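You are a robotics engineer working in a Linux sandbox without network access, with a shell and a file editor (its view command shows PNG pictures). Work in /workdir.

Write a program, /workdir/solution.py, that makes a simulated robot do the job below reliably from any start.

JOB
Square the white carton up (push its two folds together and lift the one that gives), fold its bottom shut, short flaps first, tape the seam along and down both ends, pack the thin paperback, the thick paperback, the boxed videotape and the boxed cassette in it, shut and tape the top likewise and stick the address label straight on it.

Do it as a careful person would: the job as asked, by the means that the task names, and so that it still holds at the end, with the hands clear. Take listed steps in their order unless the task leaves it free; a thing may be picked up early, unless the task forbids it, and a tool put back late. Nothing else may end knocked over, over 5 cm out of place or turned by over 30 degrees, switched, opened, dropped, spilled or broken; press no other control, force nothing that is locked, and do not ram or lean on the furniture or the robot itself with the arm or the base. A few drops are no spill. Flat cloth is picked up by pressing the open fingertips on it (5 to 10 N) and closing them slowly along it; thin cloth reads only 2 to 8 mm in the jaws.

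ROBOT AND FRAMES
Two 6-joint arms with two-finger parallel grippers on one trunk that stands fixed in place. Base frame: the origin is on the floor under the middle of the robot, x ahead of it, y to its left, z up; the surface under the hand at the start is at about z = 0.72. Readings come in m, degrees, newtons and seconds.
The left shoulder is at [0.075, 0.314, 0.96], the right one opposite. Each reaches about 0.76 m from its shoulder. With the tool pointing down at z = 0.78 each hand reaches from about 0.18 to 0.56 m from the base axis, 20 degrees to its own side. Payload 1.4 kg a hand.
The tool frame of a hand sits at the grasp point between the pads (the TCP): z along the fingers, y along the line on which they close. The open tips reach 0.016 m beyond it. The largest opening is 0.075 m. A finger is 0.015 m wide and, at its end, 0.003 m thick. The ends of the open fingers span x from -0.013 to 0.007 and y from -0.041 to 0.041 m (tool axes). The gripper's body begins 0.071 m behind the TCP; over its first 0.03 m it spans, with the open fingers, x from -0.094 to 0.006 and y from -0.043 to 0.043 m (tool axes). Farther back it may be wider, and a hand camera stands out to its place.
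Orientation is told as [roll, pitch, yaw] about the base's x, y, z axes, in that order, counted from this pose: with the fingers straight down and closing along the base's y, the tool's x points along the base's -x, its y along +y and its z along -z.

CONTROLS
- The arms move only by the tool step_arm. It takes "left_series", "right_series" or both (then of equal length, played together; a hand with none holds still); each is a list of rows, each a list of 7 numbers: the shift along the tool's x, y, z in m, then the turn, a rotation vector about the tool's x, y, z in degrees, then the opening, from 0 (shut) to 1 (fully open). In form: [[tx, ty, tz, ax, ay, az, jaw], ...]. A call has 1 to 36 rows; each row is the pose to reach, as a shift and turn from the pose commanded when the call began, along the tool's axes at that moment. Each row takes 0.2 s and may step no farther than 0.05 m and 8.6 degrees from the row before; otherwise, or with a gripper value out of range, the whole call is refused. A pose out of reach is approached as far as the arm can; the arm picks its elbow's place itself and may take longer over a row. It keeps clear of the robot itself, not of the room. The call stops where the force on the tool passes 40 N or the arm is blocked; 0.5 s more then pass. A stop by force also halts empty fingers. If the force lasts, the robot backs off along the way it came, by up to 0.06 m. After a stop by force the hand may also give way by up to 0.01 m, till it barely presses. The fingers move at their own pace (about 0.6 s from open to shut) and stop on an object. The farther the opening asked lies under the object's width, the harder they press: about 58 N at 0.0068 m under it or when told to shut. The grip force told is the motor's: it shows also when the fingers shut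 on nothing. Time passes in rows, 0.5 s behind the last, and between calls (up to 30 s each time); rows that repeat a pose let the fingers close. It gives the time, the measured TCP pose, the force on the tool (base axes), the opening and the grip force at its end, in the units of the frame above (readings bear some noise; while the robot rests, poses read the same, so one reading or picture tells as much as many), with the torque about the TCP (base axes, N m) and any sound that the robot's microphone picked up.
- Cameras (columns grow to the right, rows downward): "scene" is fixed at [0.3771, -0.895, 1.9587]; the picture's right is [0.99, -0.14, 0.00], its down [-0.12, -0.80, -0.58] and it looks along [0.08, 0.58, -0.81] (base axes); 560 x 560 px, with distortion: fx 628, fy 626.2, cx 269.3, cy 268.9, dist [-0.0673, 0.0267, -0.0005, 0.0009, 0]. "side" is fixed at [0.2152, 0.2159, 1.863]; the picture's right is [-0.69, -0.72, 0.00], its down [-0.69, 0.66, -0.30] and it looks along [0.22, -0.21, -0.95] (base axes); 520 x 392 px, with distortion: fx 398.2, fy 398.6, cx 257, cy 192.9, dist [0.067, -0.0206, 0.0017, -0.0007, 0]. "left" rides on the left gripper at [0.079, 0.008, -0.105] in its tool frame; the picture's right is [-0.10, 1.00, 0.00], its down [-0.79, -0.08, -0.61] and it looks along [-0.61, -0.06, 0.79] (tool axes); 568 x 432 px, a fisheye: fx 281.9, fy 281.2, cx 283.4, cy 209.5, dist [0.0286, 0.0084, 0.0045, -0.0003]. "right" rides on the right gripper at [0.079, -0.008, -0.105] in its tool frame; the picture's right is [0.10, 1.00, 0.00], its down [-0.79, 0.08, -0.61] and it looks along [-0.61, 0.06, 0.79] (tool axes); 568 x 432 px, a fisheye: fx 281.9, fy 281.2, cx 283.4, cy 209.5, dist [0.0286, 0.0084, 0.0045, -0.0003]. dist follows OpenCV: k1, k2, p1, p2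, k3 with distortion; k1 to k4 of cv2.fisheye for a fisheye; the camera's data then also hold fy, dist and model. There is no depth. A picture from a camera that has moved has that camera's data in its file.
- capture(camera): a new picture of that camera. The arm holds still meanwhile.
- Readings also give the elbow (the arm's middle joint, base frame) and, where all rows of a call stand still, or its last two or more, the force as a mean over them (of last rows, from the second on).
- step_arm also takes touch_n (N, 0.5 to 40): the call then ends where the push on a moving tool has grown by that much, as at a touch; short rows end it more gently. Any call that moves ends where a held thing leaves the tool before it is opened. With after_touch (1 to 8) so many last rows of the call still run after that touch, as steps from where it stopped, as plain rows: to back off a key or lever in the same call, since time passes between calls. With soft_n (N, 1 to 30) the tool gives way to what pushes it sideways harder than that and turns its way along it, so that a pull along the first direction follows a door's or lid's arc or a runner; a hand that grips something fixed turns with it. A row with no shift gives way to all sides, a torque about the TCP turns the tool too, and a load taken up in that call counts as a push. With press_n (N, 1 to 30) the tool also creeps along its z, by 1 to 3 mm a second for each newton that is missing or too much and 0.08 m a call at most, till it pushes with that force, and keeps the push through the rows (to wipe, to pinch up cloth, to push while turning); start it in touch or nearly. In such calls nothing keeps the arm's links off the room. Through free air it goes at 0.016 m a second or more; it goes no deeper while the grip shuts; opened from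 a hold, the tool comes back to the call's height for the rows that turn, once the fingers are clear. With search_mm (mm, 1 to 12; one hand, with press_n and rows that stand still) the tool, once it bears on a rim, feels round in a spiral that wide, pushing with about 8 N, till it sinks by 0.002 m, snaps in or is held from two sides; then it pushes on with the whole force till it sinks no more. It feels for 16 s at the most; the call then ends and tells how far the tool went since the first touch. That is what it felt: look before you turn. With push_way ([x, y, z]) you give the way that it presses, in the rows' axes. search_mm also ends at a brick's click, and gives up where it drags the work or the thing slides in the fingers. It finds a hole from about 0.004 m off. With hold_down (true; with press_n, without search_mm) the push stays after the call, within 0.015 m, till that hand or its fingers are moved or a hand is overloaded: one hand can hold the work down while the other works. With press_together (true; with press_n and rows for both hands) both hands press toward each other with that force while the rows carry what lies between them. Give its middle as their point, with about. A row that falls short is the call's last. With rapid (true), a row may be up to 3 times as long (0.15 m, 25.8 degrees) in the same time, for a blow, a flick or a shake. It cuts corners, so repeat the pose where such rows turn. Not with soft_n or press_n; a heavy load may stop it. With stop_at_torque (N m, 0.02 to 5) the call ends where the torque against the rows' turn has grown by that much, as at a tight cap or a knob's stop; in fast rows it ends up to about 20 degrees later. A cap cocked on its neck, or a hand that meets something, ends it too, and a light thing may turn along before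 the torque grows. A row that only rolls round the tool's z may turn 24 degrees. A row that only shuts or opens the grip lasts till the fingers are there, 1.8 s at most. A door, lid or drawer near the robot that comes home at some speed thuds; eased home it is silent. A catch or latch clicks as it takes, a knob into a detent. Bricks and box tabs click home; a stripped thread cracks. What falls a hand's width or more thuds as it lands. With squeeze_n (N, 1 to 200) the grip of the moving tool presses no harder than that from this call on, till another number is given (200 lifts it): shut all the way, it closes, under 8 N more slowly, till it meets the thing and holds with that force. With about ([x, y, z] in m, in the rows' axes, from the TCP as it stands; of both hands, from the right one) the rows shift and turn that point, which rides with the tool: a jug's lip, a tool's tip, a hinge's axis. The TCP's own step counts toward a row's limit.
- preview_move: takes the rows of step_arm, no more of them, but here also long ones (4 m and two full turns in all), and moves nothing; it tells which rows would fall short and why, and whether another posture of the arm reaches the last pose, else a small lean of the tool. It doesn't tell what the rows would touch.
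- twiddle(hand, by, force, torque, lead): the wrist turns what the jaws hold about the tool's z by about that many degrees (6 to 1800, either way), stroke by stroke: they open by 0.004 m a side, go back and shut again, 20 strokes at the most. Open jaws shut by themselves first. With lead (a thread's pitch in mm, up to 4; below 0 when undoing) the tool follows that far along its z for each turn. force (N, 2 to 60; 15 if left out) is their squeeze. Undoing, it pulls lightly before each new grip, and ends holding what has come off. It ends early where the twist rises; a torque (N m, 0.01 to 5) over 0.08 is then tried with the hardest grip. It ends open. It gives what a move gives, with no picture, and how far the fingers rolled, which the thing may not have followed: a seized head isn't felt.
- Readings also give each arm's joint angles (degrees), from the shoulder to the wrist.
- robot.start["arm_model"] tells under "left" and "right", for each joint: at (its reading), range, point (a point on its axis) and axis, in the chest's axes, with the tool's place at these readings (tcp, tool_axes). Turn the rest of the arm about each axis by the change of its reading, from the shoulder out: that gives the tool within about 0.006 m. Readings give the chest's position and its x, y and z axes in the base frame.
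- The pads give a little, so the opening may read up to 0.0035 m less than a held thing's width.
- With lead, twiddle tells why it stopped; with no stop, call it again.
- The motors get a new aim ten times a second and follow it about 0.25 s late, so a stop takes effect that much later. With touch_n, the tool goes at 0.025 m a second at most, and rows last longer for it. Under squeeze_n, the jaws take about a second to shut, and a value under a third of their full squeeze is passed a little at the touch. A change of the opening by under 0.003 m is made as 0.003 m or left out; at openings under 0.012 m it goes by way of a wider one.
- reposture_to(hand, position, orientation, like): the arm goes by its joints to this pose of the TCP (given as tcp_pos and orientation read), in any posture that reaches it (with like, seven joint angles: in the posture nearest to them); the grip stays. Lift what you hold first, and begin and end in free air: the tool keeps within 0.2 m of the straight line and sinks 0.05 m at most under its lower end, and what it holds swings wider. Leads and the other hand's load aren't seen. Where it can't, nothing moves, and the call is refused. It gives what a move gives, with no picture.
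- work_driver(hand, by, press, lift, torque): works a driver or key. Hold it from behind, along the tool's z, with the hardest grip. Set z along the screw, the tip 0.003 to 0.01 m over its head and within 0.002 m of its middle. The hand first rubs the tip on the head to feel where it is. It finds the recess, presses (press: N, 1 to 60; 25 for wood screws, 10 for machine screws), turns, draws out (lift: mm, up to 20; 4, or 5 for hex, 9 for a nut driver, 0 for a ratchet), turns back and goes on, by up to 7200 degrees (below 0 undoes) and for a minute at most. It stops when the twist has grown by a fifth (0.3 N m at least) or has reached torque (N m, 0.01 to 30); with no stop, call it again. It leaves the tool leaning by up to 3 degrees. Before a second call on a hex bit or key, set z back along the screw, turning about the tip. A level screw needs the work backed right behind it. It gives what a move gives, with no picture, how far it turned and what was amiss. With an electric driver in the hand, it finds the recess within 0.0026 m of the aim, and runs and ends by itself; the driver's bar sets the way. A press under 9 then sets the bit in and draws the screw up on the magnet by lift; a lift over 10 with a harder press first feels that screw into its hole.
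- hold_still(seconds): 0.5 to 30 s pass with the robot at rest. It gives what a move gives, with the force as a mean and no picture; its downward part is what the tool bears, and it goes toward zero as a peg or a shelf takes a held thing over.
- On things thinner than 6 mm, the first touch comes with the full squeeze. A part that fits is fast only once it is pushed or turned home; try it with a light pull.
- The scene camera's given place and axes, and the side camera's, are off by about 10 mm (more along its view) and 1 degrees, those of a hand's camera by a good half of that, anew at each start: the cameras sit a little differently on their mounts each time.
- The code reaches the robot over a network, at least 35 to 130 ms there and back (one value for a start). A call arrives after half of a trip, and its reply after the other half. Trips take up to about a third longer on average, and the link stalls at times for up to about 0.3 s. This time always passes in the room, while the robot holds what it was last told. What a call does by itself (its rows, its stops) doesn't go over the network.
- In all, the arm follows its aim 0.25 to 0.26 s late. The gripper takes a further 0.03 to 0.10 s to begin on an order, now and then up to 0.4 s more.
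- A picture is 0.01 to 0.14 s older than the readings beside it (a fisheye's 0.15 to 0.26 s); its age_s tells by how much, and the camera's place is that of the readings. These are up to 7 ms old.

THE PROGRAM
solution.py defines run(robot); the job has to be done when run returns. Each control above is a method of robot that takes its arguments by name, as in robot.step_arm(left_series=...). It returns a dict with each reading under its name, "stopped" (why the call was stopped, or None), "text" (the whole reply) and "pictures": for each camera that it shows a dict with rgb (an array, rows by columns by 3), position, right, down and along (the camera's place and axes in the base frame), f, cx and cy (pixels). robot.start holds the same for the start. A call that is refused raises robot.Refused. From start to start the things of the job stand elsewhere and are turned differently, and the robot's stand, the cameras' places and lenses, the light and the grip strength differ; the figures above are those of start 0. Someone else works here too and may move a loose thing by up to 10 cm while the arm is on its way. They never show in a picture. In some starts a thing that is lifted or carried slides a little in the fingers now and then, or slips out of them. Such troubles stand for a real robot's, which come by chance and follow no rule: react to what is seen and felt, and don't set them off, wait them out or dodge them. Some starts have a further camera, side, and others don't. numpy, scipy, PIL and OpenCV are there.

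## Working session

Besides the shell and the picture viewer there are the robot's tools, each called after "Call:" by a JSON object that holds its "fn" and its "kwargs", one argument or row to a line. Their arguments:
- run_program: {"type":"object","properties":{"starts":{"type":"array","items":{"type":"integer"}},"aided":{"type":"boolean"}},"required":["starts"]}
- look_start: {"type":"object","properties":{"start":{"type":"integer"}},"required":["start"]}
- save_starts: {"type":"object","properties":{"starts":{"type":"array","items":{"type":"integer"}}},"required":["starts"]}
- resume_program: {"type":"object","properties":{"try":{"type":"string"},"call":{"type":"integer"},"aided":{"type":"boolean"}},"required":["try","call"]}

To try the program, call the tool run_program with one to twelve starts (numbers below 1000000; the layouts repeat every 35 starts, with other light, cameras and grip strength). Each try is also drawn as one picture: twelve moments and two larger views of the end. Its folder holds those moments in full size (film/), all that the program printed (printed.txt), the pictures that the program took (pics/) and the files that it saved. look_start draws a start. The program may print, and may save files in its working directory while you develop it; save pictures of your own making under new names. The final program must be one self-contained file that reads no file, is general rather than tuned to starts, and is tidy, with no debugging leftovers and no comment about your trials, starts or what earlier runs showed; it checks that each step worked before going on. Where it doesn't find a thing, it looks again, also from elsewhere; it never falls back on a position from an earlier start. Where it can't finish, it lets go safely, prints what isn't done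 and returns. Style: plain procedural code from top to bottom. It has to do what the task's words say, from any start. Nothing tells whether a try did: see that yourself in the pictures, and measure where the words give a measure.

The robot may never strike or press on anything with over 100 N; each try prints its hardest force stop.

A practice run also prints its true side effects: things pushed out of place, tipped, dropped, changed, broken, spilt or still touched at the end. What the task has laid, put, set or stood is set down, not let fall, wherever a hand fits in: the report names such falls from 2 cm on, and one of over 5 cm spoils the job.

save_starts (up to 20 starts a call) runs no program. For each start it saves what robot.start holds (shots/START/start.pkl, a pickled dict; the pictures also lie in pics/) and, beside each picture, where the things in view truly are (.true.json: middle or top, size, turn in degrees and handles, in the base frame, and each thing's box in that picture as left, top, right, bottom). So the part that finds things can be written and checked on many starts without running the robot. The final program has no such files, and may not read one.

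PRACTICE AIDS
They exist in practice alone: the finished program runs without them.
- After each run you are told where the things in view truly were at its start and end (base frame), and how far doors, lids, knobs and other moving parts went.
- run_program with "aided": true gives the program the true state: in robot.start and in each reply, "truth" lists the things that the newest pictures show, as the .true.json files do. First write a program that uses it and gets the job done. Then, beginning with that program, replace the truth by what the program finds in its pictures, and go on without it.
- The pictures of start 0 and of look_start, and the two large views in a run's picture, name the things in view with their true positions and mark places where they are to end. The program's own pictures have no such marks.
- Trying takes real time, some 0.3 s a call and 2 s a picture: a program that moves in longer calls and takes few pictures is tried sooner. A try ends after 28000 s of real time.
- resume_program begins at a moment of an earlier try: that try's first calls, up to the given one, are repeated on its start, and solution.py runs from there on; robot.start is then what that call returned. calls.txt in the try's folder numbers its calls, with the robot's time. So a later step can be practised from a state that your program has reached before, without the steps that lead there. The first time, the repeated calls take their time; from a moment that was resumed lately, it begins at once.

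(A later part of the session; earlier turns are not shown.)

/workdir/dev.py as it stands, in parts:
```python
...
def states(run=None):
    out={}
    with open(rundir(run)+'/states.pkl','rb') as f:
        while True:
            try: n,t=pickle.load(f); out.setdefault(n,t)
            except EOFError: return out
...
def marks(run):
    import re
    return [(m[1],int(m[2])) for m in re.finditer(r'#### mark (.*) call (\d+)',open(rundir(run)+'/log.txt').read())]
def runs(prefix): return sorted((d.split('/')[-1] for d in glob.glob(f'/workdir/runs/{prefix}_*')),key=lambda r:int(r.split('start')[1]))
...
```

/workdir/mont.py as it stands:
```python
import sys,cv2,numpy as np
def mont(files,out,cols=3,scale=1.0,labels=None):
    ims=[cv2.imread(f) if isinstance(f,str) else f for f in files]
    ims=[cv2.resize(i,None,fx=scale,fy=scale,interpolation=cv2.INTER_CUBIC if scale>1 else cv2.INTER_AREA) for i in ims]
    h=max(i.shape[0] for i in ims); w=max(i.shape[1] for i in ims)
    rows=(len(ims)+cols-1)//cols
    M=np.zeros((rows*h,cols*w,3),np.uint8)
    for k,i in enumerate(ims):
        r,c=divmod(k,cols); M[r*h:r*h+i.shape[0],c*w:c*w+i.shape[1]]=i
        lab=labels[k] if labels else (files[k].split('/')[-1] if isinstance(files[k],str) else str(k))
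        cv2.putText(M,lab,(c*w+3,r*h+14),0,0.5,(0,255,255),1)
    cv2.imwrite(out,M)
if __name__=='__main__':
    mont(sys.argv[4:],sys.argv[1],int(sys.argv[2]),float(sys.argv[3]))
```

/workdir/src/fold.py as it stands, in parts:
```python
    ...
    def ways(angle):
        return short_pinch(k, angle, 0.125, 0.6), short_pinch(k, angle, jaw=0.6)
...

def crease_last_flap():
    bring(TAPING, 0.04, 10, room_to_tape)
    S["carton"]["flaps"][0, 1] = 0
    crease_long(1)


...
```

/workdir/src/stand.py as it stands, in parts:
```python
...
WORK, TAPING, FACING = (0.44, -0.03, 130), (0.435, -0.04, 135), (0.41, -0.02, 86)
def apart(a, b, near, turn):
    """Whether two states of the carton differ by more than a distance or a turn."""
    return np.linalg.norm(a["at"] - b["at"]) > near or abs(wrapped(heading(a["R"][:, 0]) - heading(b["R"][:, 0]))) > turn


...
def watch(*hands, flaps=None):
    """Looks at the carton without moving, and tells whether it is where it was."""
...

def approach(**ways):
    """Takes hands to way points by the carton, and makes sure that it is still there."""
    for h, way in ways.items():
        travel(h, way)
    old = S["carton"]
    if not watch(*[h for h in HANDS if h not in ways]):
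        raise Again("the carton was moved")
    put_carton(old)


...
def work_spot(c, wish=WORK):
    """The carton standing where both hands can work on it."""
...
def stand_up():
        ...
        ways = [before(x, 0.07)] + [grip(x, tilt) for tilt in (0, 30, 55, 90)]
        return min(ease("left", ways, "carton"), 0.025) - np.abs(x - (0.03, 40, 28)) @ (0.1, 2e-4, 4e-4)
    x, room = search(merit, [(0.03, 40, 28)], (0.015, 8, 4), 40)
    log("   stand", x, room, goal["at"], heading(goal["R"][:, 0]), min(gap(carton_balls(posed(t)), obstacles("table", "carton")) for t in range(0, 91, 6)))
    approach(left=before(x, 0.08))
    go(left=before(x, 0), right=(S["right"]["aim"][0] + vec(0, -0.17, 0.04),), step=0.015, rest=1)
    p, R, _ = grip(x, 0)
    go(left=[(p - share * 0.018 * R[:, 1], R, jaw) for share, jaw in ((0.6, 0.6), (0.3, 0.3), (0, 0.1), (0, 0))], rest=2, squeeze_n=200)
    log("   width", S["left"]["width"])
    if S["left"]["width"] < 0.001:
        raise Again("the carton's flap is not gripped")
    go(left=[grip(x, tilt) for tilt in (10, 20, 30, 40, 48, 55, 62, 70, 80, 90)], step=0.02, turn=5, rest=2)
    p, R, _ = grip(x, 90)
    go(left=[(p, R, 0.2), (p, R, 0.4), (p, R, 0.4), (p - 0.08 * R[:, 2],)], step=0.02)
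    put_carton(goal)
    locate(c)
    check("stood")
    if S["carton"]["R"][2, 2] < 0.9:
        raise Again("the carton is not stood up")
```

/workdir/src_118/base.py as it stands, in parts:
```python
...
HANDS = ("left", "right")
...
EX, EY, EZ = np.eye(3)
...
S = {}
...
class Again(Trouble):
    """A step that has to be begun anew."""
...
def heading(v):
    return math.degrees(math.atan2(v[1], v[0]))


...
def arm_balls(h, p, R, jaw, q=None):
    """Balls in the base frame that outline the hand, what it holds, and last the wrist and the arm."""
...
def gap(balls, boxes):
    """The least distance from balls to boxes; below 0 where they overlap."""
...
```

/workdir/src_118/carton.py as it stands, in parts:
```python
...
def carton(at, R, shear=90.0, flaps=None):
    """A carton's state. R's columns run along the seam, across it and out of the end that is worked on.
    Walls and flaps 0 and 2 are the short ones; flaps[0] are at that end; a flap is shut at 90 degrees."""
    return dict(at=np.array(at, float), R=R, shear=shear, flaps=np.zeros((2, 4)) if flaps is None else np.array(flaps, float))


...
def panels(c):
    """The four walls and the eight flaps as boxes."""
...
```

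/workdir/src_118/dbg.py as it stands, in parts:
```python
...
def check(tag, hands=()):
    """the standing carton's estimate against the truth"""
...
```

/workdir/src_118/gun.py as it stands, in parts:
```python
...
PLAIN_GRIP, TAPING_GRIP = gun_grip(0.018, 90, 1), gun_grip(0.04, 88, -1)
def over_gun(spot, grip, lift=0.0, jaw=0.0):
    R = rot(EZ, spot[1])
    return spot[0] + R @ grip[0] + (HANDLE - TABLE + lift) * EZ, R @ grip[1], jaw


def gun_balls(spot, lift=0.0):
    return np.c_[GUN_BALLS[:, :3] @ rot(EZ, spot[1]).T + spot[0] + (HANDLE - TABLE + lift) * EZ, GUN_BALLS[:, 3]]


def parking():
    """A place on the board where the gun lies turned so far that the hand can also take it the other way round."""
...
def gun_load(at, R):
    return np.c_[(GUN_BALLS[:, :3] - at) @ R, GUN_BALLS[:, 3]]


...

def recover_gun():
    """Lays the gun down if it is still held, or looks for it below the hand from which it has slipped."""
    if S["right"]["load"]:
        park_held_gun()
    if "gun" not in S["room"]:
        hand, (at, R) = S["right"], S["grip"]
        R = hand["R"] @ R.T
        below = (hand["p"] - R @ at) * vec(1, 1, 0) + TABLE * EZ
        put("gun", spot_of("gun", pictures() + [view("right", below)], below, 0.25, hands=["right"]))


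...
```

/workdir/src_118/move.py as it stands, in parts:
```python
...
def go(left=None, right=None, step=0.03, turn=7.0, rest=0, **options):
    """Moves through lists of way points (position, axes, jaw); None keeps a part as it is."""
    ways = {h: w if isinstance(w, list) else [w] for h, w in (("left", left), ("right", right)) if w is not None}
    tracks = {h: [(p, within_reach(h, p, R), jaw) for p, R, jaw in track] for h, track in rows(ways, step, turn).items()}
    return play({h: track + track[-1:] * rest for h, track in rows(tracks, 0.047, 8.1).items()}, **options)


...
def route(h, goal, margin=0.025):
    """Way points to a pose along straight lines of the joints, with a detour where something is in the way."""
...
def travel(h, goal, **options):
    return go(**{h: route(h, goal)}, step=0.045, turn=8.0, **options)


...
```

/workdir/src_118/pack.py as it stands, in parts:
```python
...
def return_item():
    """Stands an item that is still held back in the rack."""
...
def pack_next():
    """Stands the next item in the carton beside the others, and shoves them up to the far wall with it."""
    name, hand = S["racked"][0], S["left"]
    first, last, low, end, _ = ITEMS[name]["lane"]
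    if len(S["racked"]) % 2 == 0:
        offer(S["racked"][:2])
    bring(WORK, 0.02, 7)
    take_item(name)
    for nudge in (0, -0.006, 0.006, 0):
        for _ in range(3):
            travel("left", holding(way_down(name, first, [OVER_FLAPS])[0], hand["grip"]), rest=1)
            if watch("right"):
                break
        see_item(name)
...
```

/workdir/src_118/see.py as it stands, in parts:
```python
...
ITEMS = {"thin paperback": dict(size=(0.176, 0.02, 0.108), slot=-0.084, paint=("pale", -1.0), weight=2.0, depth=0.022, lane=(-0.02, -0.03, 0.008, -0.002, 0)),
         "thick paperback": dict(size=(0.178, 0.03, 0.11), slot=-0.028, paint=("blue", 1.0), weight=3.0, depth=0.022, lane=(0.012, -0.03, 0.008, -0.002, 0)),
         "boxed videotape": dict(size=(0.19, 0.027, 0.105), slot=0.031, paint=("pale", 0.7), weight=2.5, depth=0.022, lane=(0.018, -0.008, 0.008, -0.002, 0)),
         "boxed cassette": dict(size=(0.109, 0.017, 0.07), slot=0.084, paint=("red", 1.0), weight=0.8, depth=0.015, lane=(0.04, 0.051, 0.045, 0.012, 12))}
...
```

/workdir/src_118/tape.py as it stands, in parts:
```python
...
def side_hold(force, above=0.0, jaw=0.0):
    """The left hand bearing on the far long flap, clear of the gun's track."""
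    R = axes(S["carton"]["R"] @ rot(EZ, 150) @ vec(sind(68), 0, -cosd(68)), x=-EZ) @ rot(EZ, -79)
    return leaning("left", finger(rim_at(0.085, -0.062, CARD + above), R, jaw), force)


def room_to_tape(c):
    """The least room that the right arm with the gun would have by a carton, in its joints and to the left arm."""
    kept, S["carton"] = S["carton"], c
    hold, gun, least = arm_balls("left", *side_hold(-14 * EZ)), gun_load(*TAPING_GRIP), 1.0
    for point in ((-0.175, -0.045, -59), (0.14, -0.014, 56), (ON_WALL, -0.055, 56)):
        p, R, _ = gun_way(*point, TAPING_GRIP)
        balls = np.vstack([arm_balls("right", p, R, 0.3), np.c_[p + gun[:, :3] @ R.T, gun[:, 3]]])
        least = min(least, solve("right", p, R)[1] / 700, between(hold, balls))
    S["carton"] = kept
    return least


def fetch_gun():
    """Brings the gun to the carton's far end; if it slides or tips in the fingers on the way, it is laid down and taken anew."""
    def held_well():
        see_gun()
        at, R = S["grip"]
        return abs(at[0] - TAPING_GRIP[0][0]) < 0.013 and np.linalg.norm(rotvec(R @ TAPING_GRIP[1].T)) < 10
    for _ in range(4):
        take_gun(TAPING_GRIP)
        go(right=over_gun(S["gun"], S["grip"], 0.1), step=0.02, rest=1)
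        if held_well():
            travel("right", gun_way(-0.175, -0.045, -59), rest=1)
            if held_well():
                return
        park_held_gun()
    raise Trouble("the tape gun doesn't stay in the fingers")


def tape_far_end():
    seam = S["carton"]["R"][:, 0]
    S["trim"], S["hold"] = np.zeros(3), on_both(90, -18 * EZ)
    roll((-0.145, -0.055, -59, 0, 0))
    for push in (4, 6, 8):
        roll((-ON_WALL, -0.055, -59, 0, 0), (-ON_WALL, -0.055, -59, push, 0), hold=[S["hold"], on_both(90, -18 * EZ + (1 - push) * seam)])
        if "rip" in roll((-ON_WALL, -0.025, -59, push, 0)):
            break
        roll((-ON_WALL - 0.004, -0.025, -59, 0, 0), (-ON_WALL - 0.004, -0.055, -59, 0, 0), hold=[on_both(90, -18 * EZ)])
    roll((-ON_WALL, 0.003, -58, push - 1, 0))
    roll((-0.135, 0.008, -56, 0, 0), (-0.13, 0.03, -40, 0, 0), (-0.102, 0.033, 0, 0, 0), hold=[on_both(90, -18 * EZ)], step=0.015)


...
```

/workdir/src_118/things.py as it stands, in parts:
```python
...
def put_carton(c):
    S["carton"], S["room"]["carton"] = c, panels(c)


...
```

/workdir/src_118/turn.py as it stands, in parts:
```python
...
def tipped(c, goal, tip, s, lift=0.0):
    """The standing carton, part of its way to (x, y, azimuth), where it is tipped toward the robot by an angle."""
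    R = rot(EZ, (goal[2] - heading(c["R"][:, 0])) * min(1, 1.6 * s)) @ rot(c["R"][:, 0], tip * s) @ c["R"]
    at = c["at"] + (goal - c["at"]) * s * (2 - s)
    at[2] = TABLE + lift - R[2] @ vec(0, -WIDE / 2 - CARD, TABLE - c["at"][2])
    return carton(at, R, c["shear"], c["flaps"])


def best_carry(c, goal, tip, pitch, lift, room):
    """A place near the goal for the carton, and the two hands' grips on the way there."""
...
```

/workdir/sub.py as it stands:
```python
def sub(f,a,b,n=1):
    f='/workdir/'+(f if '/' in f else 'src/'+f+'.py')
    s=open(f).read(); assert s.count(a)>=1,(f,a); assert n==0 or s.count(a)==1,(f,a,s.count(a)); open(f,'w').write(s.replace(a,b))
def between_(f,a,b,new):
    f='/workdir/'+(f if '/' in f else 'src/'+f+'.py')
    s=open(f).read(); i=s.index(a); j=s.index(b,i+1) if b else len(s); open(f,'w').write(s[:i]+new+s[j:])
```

```bash
cd /workdir && cat > /tmp/p2.py <<'E'
exec(open('/workdir/sub.py').read())
sub('move','''    return go(**{h: route(h, goal)}, step=0.045, turn=8.0, **options)
''','''    """Takes a hand to a pose through free air."""
    if "passed its limit" in (go(**{h: route(h, goal)}, step=0.045, turn=8.0, **options)["stopped"] or ""):
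        raise Again(f"the {h} arm met something on its way")
''')
sub('pack','''    name, hand = S["racked"][0], S["left"]
    first, last, low, end, _ = ITEMS[name]["lane"]
''','''    name, hand = S["racked"][0], S["left"]
    first, last, low, end, _ = ITEMS[name]["lane"]
    return_item()
''')
sub('gun','''    recover_gun()
    if "parking" not in S:
        S["parking"] = parking()
''','''    recover_gun()
''')
sub('fold','''def crease_last_flap():
''','''def crease_last_flap():
    if "parking" not in S:
        S["parking"] = parking()
''')
sub('tape','''    """The least room that the right arm with the gun would have by a carton, in its joints and to the left arm."""
    kept, S["carton"] = S["carton"], c
    hold, gun, least = arm_balls("left", *side_hold(-14 * EZ)), gun_load(*TAPING_GRIP), 1.0
''','''    """The least room that the right arm with the gun would have by a carton: to it, in its joints and to the left arm."""
    kept, S["carton"] = S["carton"], c
    hold, gun, walls = arm_balls("left", *side_hold(-14 * EZ)), gun_load(*TAPING_GRIP), panels(c)
    taking = np.vstack([arm_balls("right", *over_gun(S["parking"], TAPING_GRIP, lift, 0.64)) for lift in (0, 0.07)])
    least = min(gap(taking, walls) - 0.012, gap(gun_balls(S["parking"]), walls))
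''')
sub('tape','''            if held_well():
                return
''','''            if held_well():
                return unmoved()
''')
sub('stand','''def approach(**ways):
    """Takes hands to way points by the carton, and makes sure that it is still there."""
    for h, way in ways.items():
        travel(h, way)
    old = S["carton"]
    if not watch(*[h for h in HANDS if h not in ways]):
        raise Again("the carton was moved")
    put_carton(old)
''','''def unmoved(*hands):
    """Makes sure that the carton is still where it was."""
    old = S["carton"]
    if not watch(*hands):
        raise Again("the carton was moved")
    put_carton(old)


def approach(**ways):
    """Takes hands to way points by the carton."""
    for h, way in ways.items():
        travel(h, way)
    unmoved(*[h for h in HANDS if h not in ways])
''')
E
python3 /tmp/p2.py; grep -n "travel(" src/*.py | grep -E "=\s*travel|return travel|\(travel|travel\(.*\)\["; 
cat > exp/carryroom2.py <<'E'
exec(open('/workdir/dev.py').read())
out=[]
def log(*a): out.append(a)
R=[r for p in ('106','110','116') for r in runs(p)]+['119_start107']
def hand_gap(spot,c): return min(gap(arm_balls('right',*over_gun(spot,TAPING_GRIP,z,0.64)),panels(c)) for z in (0,0.07))
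for run in R[int(sys.argv[1])::2]:
    st=states(run); pk=None
    for name,n in marks(run):
        if 'fold the short' in name:
            S.update(st[n]); c=S['carton']; t=time.time()
            out.clear()
            if pk is None: pk=parking(); pr=out[0][2]
            S['parking']=pk
            r0=room_to_tape(c); goal=work_spot(c,TAPING)
            out.clear(); x,_=best_carry(c,(*goal['at'][:2],heading(goal['R'][:,0])),0,40,0.003,room_to_tape)
            e=tipped(c,x,0,1)
            print(run[:12],int(run.split('start')[1])%35,name[-12:-6],'pk',round(pk[1]),f"{pr:.3f}",f"room {r0:.3f} goal",np.round(goal['at'][:2],3),round(heading(goal['R'][:,0])),f"{room_to_tape(goal):.3f} ->",out[0][1][:3],f"merit {out[0][2]:.3f} room {out[0][3]:.3f} hand {hand_gap(pk,e):.3f} gun {gap(gun_balls(pk),panels(e)):.3f} off {np.linalg.norm(e['at']-goal['at']):.3f} {time.time()-t:.1f}s",flush=True)
E
(python3 exp/carryroom2.py 0 > /tmp/c0.txt &  python3 exp/carryroom2.py 1 > /tmp/c1.txt; wait); cat /tmp/c0.txt /tmp/c1.txt | sed -E 's/ +/ /g' | awk '{ if ($(NF-9)<0.0165 || $(NF-5)<0.04 || $(NF-4)<0.03) print}' | head -70; wc -l /tmp/c0.txt /tmp/c1.txt
```

```text
src/pack.py:225:            travel("left", holding(way_down(name, first, [OVER_FLAPS])[0], hand["grip"]), rest=1)
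106_start67 32 bottom pk 46 0.019 room -0.003 goal [ 0.435 -0.04 ] 135 0.020 -> [ 0.454 -0.053 133.791] merit 0.016 room 0.020 hand 0.148 gun 0.044 off 0.023 3.6s
106_start67 32 rt top pk 46 0.019 room 0.022 goal [ 0.435 -0.04 ] 135 0.020 -> [ 0.456 -0.052 132.741] merit 0.016 room 0.021 hand 0.151 gun 0.040 off 0.024 2.7s
106_start69 34 rt top pk 39 0.020 room 0.008 goal [ 0.435 -0.04 ] 135 0.020 -> [ 0.455 -0.024 133.981] merit 0.014 room 0.021 hand 0.216 gun 0.133 off 0.026 3.0s
106_start73 3 rt top pk 41 0.020 room 0.021 goal [ 0.435 -0.04 ] 135 0.020 -> [ 0.454 -0.043 131.436] merit 0.016 room 0.021 hand 0.244 gun 0.169 off 0.019 2.8s
106_start75 5 bottom pk -65 0.015 room -0.014 goal [ 0.435 -0.04 ] 135 -0.016 -> [ 0.452 -0.008 136.133] merit 0.010 room 0.020 hand 0.034 gun 0.063 off 0.036 3.3s
106_start75 5 rt top pk -65 0.015 room 0.002 goal [ 0.435 -0.04 ] 135 -0.017 -> [ 0.454 -0.004 134.673] merit 0.012 room 0.022 hand 0.035 gun 0.064 off 0.040 2.7s
110_start77 7 rt top pk 43 0.020 room 0.015 goal [ 0.435 -0.04 ] 135 0.020 -> [ 0.47 -0.067 130.551] merit 0.012 room 0.022 hand 0.127 gun 0.047 off 0.044 2.6s
110_start79 9 rt top pk 50 0.019 room 0.017 goal [ 0.435 -0.035] 135 0.020 -> [ 0.452 -0.032 133.47 ] merit 0.016 room 0.021 hand 0.127 gun 0.038 off 0.017 2.7s
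110_start81 11 bottom pk 45 0.020 room -0.007 goal [ 0.435 -0.04 ] 135 0.020 -> [ 0.451 -0.058 133.213] merit 0.016 room 0.021 hand 0.135 gun 0.040 off 0.024 3.0s
110_start83 13 bottom pk -63 0.015 room -0.034 goal [ 0.431 -0.013] 135 0.008 -> [ 0.432 -0.007 138.359] merit 0.009 room 0.012 hand 0.024 gun 0.033 off 0.006 3.0s
110_start83 13 rt top pk -63 0.015 room 0.006 goal [ 0.431 -0.013] 135 0.006 -> [ 0.441 -0.006 134.968] merit 0.007 room 0.011 hand 0.023 gun 0.026 off 0.012 2.5s
110_start85 15 bottom pk 53 0.017 room -0.010 goal [ 0.435 -0.04 ] 135 0.011 -> [ 0.443 -0.027 136.916] merit 0.016 room 0.021 hand 0.138 gun 0.028 off 0.016 3.0s
110_start87 17 bottom pk -62 0.015 room -0.030 goal [ 0.435 -0.04 ] 135 -0.001 -> [ 0.428 -0.036 130.318] merit 0.004 room 0.009 hand 0.021 gun 0.029 off 0.008 3.0s
110_start87 17 rt top pk -62 0.015 room 0.012 goal [ 0.435 -0.04 ] 135 -0.001 -> [ 0.433 -0.039 126.972] merit 0.003 room 0.007 hand 0.019 gun 0.024 off 0.002 2.5s
116_start91 21 bottom pk 50 0.020 room -0.024 goal [ 0.435 -0.04 ] 135 0.003 -> [ 0.447 -0.023 136.713] merit 0.015 room 0.020 hand 0.132 gun 0.024 off 0.021 3.0s
116_start91 21 rt top pk 50 0.020 room 0.022 goal [ 0.434 -0.019] 135 0.020 -> [ 0.45 -0.019 132.57 ] merit 0.015 room 0.022 hand 0.130 gun 0.022 off 0.016 2.5s
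116_start95 25 rt top pk -72 0.015 room 0.023 goal [ 0.435 -0.04 ] 135 0.020 -> [ 0.459 -0.047 132.423] merit 0.014 room 0.022 hand 0.078 gun 0.098 off 0.025 2.5s
116_start99 29 bottom pk -65 0.015 room -0.030 goal [ 0.435 -0.04 ] 135 0.004 -> [ 0.429 -0.03 134.586] merit 0.009 room 0.015 hand 0.027 gun 0.030 off 0.012 3.1s
116_start99 29 rt top pk -65 0.015 room 0.002 goal [ 0.435 -0.04 ] 135 0.003 -> [ 0.445 -0.03 128.224] merit 0.007 room 0.011 hand 0.023 gun 0.027 off 0.014 2.5s
119_start107 2 bottom pk -63 0.015 room -0.009 goal [ 0.434 -0.031] 135 -0.003 -> [ 0.452 -0.009 136.716] merit 0.010 room 0.021 hand 0.033 gun 0.058 off 0.029 2.9s
106_start66 31 rt top pk 51 0.020 room 0.022 goal [ 0.435 -0.03 ] 135 0.020 -> [ 0.463 -0.031 129.974] merit 0.015 room 0.022 hand 0.139 gun 0.033 off 0.028 2.8s
106_start68 33 rt top pk 46 0.020 room 0.021 goal [ 0.435 -0.04 ] 135 0.020 -> [ 0.454 -0.038 133.327] merit 0.016 room 0.021 hand 0.121 gun 0.043 off 0.019 2.9s
106_start72 2 bottom pk -65 0.015 room -0.019 goal [ 0.434 -0.027] 135 -0.012 -> [ 0.44 -0. 139.04] merit 0.010 room 0.017 hand 0.029 gun 0.053 off 0.028 3.5s
106_start72 2 rt top pk -65 0.015 room -0.014 goal [ 0.434 -0.034] 135 -0.021 -> [ 0.456 0.006 135.965] merit 0.010 room 0.021 hand 0.033 gun 0.061 off 0.045 2.8s
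106_start74 4 bottom pk 45 0.020 room -0.003 goal [ 0.435 -0.04 ] 135 0.020 -> [ 0.447 -0.071 133.909] merit 0.016 room 0.022 hand 0.143 gun 0.042 off 0.033 3.4s
106_start74 4 rt top pk 45 0.020 room 0.021 goal [ 0.435 -0.04 ] 135 0.020 -> [ 0.46 -0.057 131.817] merit 0.013 room 0.021 hand 0.160 gun 0.054 off 0.030 2.7s
106_start76 6 bottom pk 63 0.018 room -0.008 goal [0.434 0.008] 135 0.006 -> [ 0.452 -0.008 136.377] merit 0.011 room 0.021 hand 0.167 gun 0.061 off 0.024 3.3s
106_start76 6 rt top pk 63 0.018 room 0.017 goal [0.438 0.008] 135 0.014 -> [ 0.451 0.001 136.046] merit 0.015 room 0.021 hand 0.173 gun 0.062 off 0.015 2.6s
110_start78 8 bottom pk -67 0.015 room -0.034 goal [ 0.434 -0.031] 135 -0.009 -> [ 0.416 -0.004 141.851] merit 0.013 room 0.020 hand 0.032 gun 0.038 off 0.032 3.1s
110_start78 8 rt top pk -67 0.015 room 0.015 goal [ 0.435 -0.013] 135 0.010 -> [ 0.445 -0.006 134.846] merit 0.011 room 0.014 hand 0.026 gun 0.028 off 0.012 2.5s
110_start82 12 rt top pk 45 0.020 room 0.022 goal [ 0.435 -0.04 ] 135 0.020 -> [ 0.457 -0.047 129.64 ] merit 0.016 room 0.022 hand 0.125 gun 0.037 off 0.023 2.6s
110_start86 16 rt top pk 42 0.020 room 0.022 goal [ 0.435 -0.04 ] 135 0.020 -> [ 0.452 -0.039 134.684] merit 0.016 room 0.021 hand 0.209 gun 0.126 off 0.017 2.5s
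110_start88 18 rt top pk 37 0.020 room 0.022 goal [ 0.435 -0.04 ] 135 0.020 -> [ 0.446 -0.04 134.703] merit 0.016 room 0.021 hand 0.179 gun 0.126 off 0.011 2.4s
116_start90 20 rt top pk 40 0.020 room 0.022 goal [ 0.435 -0.04 ] 135 0.020 -> [ 0.455 -0.043 132.44 ] merit 0.016 room 0.022 hand 0.157 gun 0.063 off 0.021 2.5s
116_start92 22 rt top pk 47 0.020 room 0.020 goal [ 0.435 -0.04 ] 135 0.020 -> [ 0.45 -0.046 133.473] merit 0.014 room 0.020 hand 0.151 gun 0.044 off 0.016 2.5s
116_start94 24 bottom pk 54 0.019 room -0.018 goal [ 0.435 -0.04 ] 135 0.001 -> [ 0.431 -0.032 132.455] merit 0.006 room 0.011 hand 0.080 gun 0.011 off 0.009 2.9s
116_start96 26 rt top pk 49 0.020 room 0.022 goal [ 0.435 -0.04 ] 135 0.020 -> [ 0.458 -0.044 128.757] merit 0.015 room 0.022 hand 0.155 gun 0.048 off 0.023 2.5s
116_start98 28 rt top pk 50 0.020 room 0.022 goal [ 0.434 -0.027] 135 0.020 -> [ 0.453 -0.027 132.532] merit 0.016 room 0.022 hand 0.129 gun 0.038 off 0.020 2.5s
   35 /tmp/c0.txt
   35 /tmp/c1.txt
   70 total
```

```bash
cd /workdir && cp src_118/stand.py src/stand.py && cat > /tmp/p3.py <<'E'
exec(open('/workdir/sub.py').read())
sub('stand','''    log("   width", S["left"]["width"])
''','''    log("   width", S["left"]["width"])
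    if S["left"]["width"] < 0.001:
        raise Again("the carton's flap is not gripped")
''')
sub('tape','''                return unmoved()
''','''                return
''')
sub('tape','''def tape_far_end():
    seam = S["carton"]["R"][:, 0]
''','''def tape_far_end():
    held, seam = S["carton"], S["carton"]["R"][:, 0]
    watch(); check("fetched")
    if apart(held, S["carton"], 0.012, 5):
        raise Again("the carton was moved")
    put_carton(held)
''')
E
python3 /tmp/p3.py; sed -n 110,219p src/dbg.py | grep -n -A22 "^def check"; ./mk.sh src/main.py
```

```text
29:def check(tag, hands=()):
30-    """the standing carton's estimate against the truth"""
31-    c, T = S["carton"], truth()
32-    out = f"   [{tag}] t={S['last'].get('time')} n={S['robot'].n} at {np.round(c['at'] * 1000)} az {heading(c['R'][:, 0]):.1f} sh {c['shear']:.0f} fl {np.round(c['flaps'][0])} seen {c.get('seen', 0):.2f}"
33-    t = T.get("white carton")
34-    if t and t["fresh"]:
35-        R, _ = S.get("frame", (np.eye(2), 0))
36-        w = mine(t["centre"]); k = 1 if (w - c["at"]) @ c["R"][:, 1] > 0 else 3
37-        mid, _, o = wall(c, k)
38-        out += f" | err {np.round(1000 * (mid + o * CARD / 2 - w) @ c['R'])} {wrapped(heading(c['R'][:, 0]) - t['yaw'] - heading(R[:, 0]), 180):.1f} tilt {t['tilt']}"
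39-    end = "top" if not S["racked"] else "bottom"
40-    out += " | " + " ".join(f"{n.split()[2][0]}{t['now']:.0f}" for n, t in sorted(T.items()) if t["fresh"] and (end + " flap" in n or "left wall" in n))
41-    log(out)
42-    for h in hands:
43-        top = c["at"] + HIGH / 2 * c["R"][:, 2]
44-        log("       ", h[0], "tip", np.round(1000 * (finger_now(h) - top) @ c["R"]), "err", np.round(1000 * (S[h]["p"] - S[h]["aim"][0]) @ c["R"]),
45-            "rerr", np.round(rotvec(S[h]["R"] @ S[h]["aim"][1].T) @ c["R"]), "F", np.round(S[h]["force"] @ c["R"]), "w", S[h]["width"])
46-
47-
48-def true_grip():
49-    """the hand's pose in the gun's frame, from the truth"""
50-    g, r = truth()["blue tape gun"], S["right"]
51-    h = mine(g["handles"][0]); u = unit(mine(g["centre"]) - h)
```

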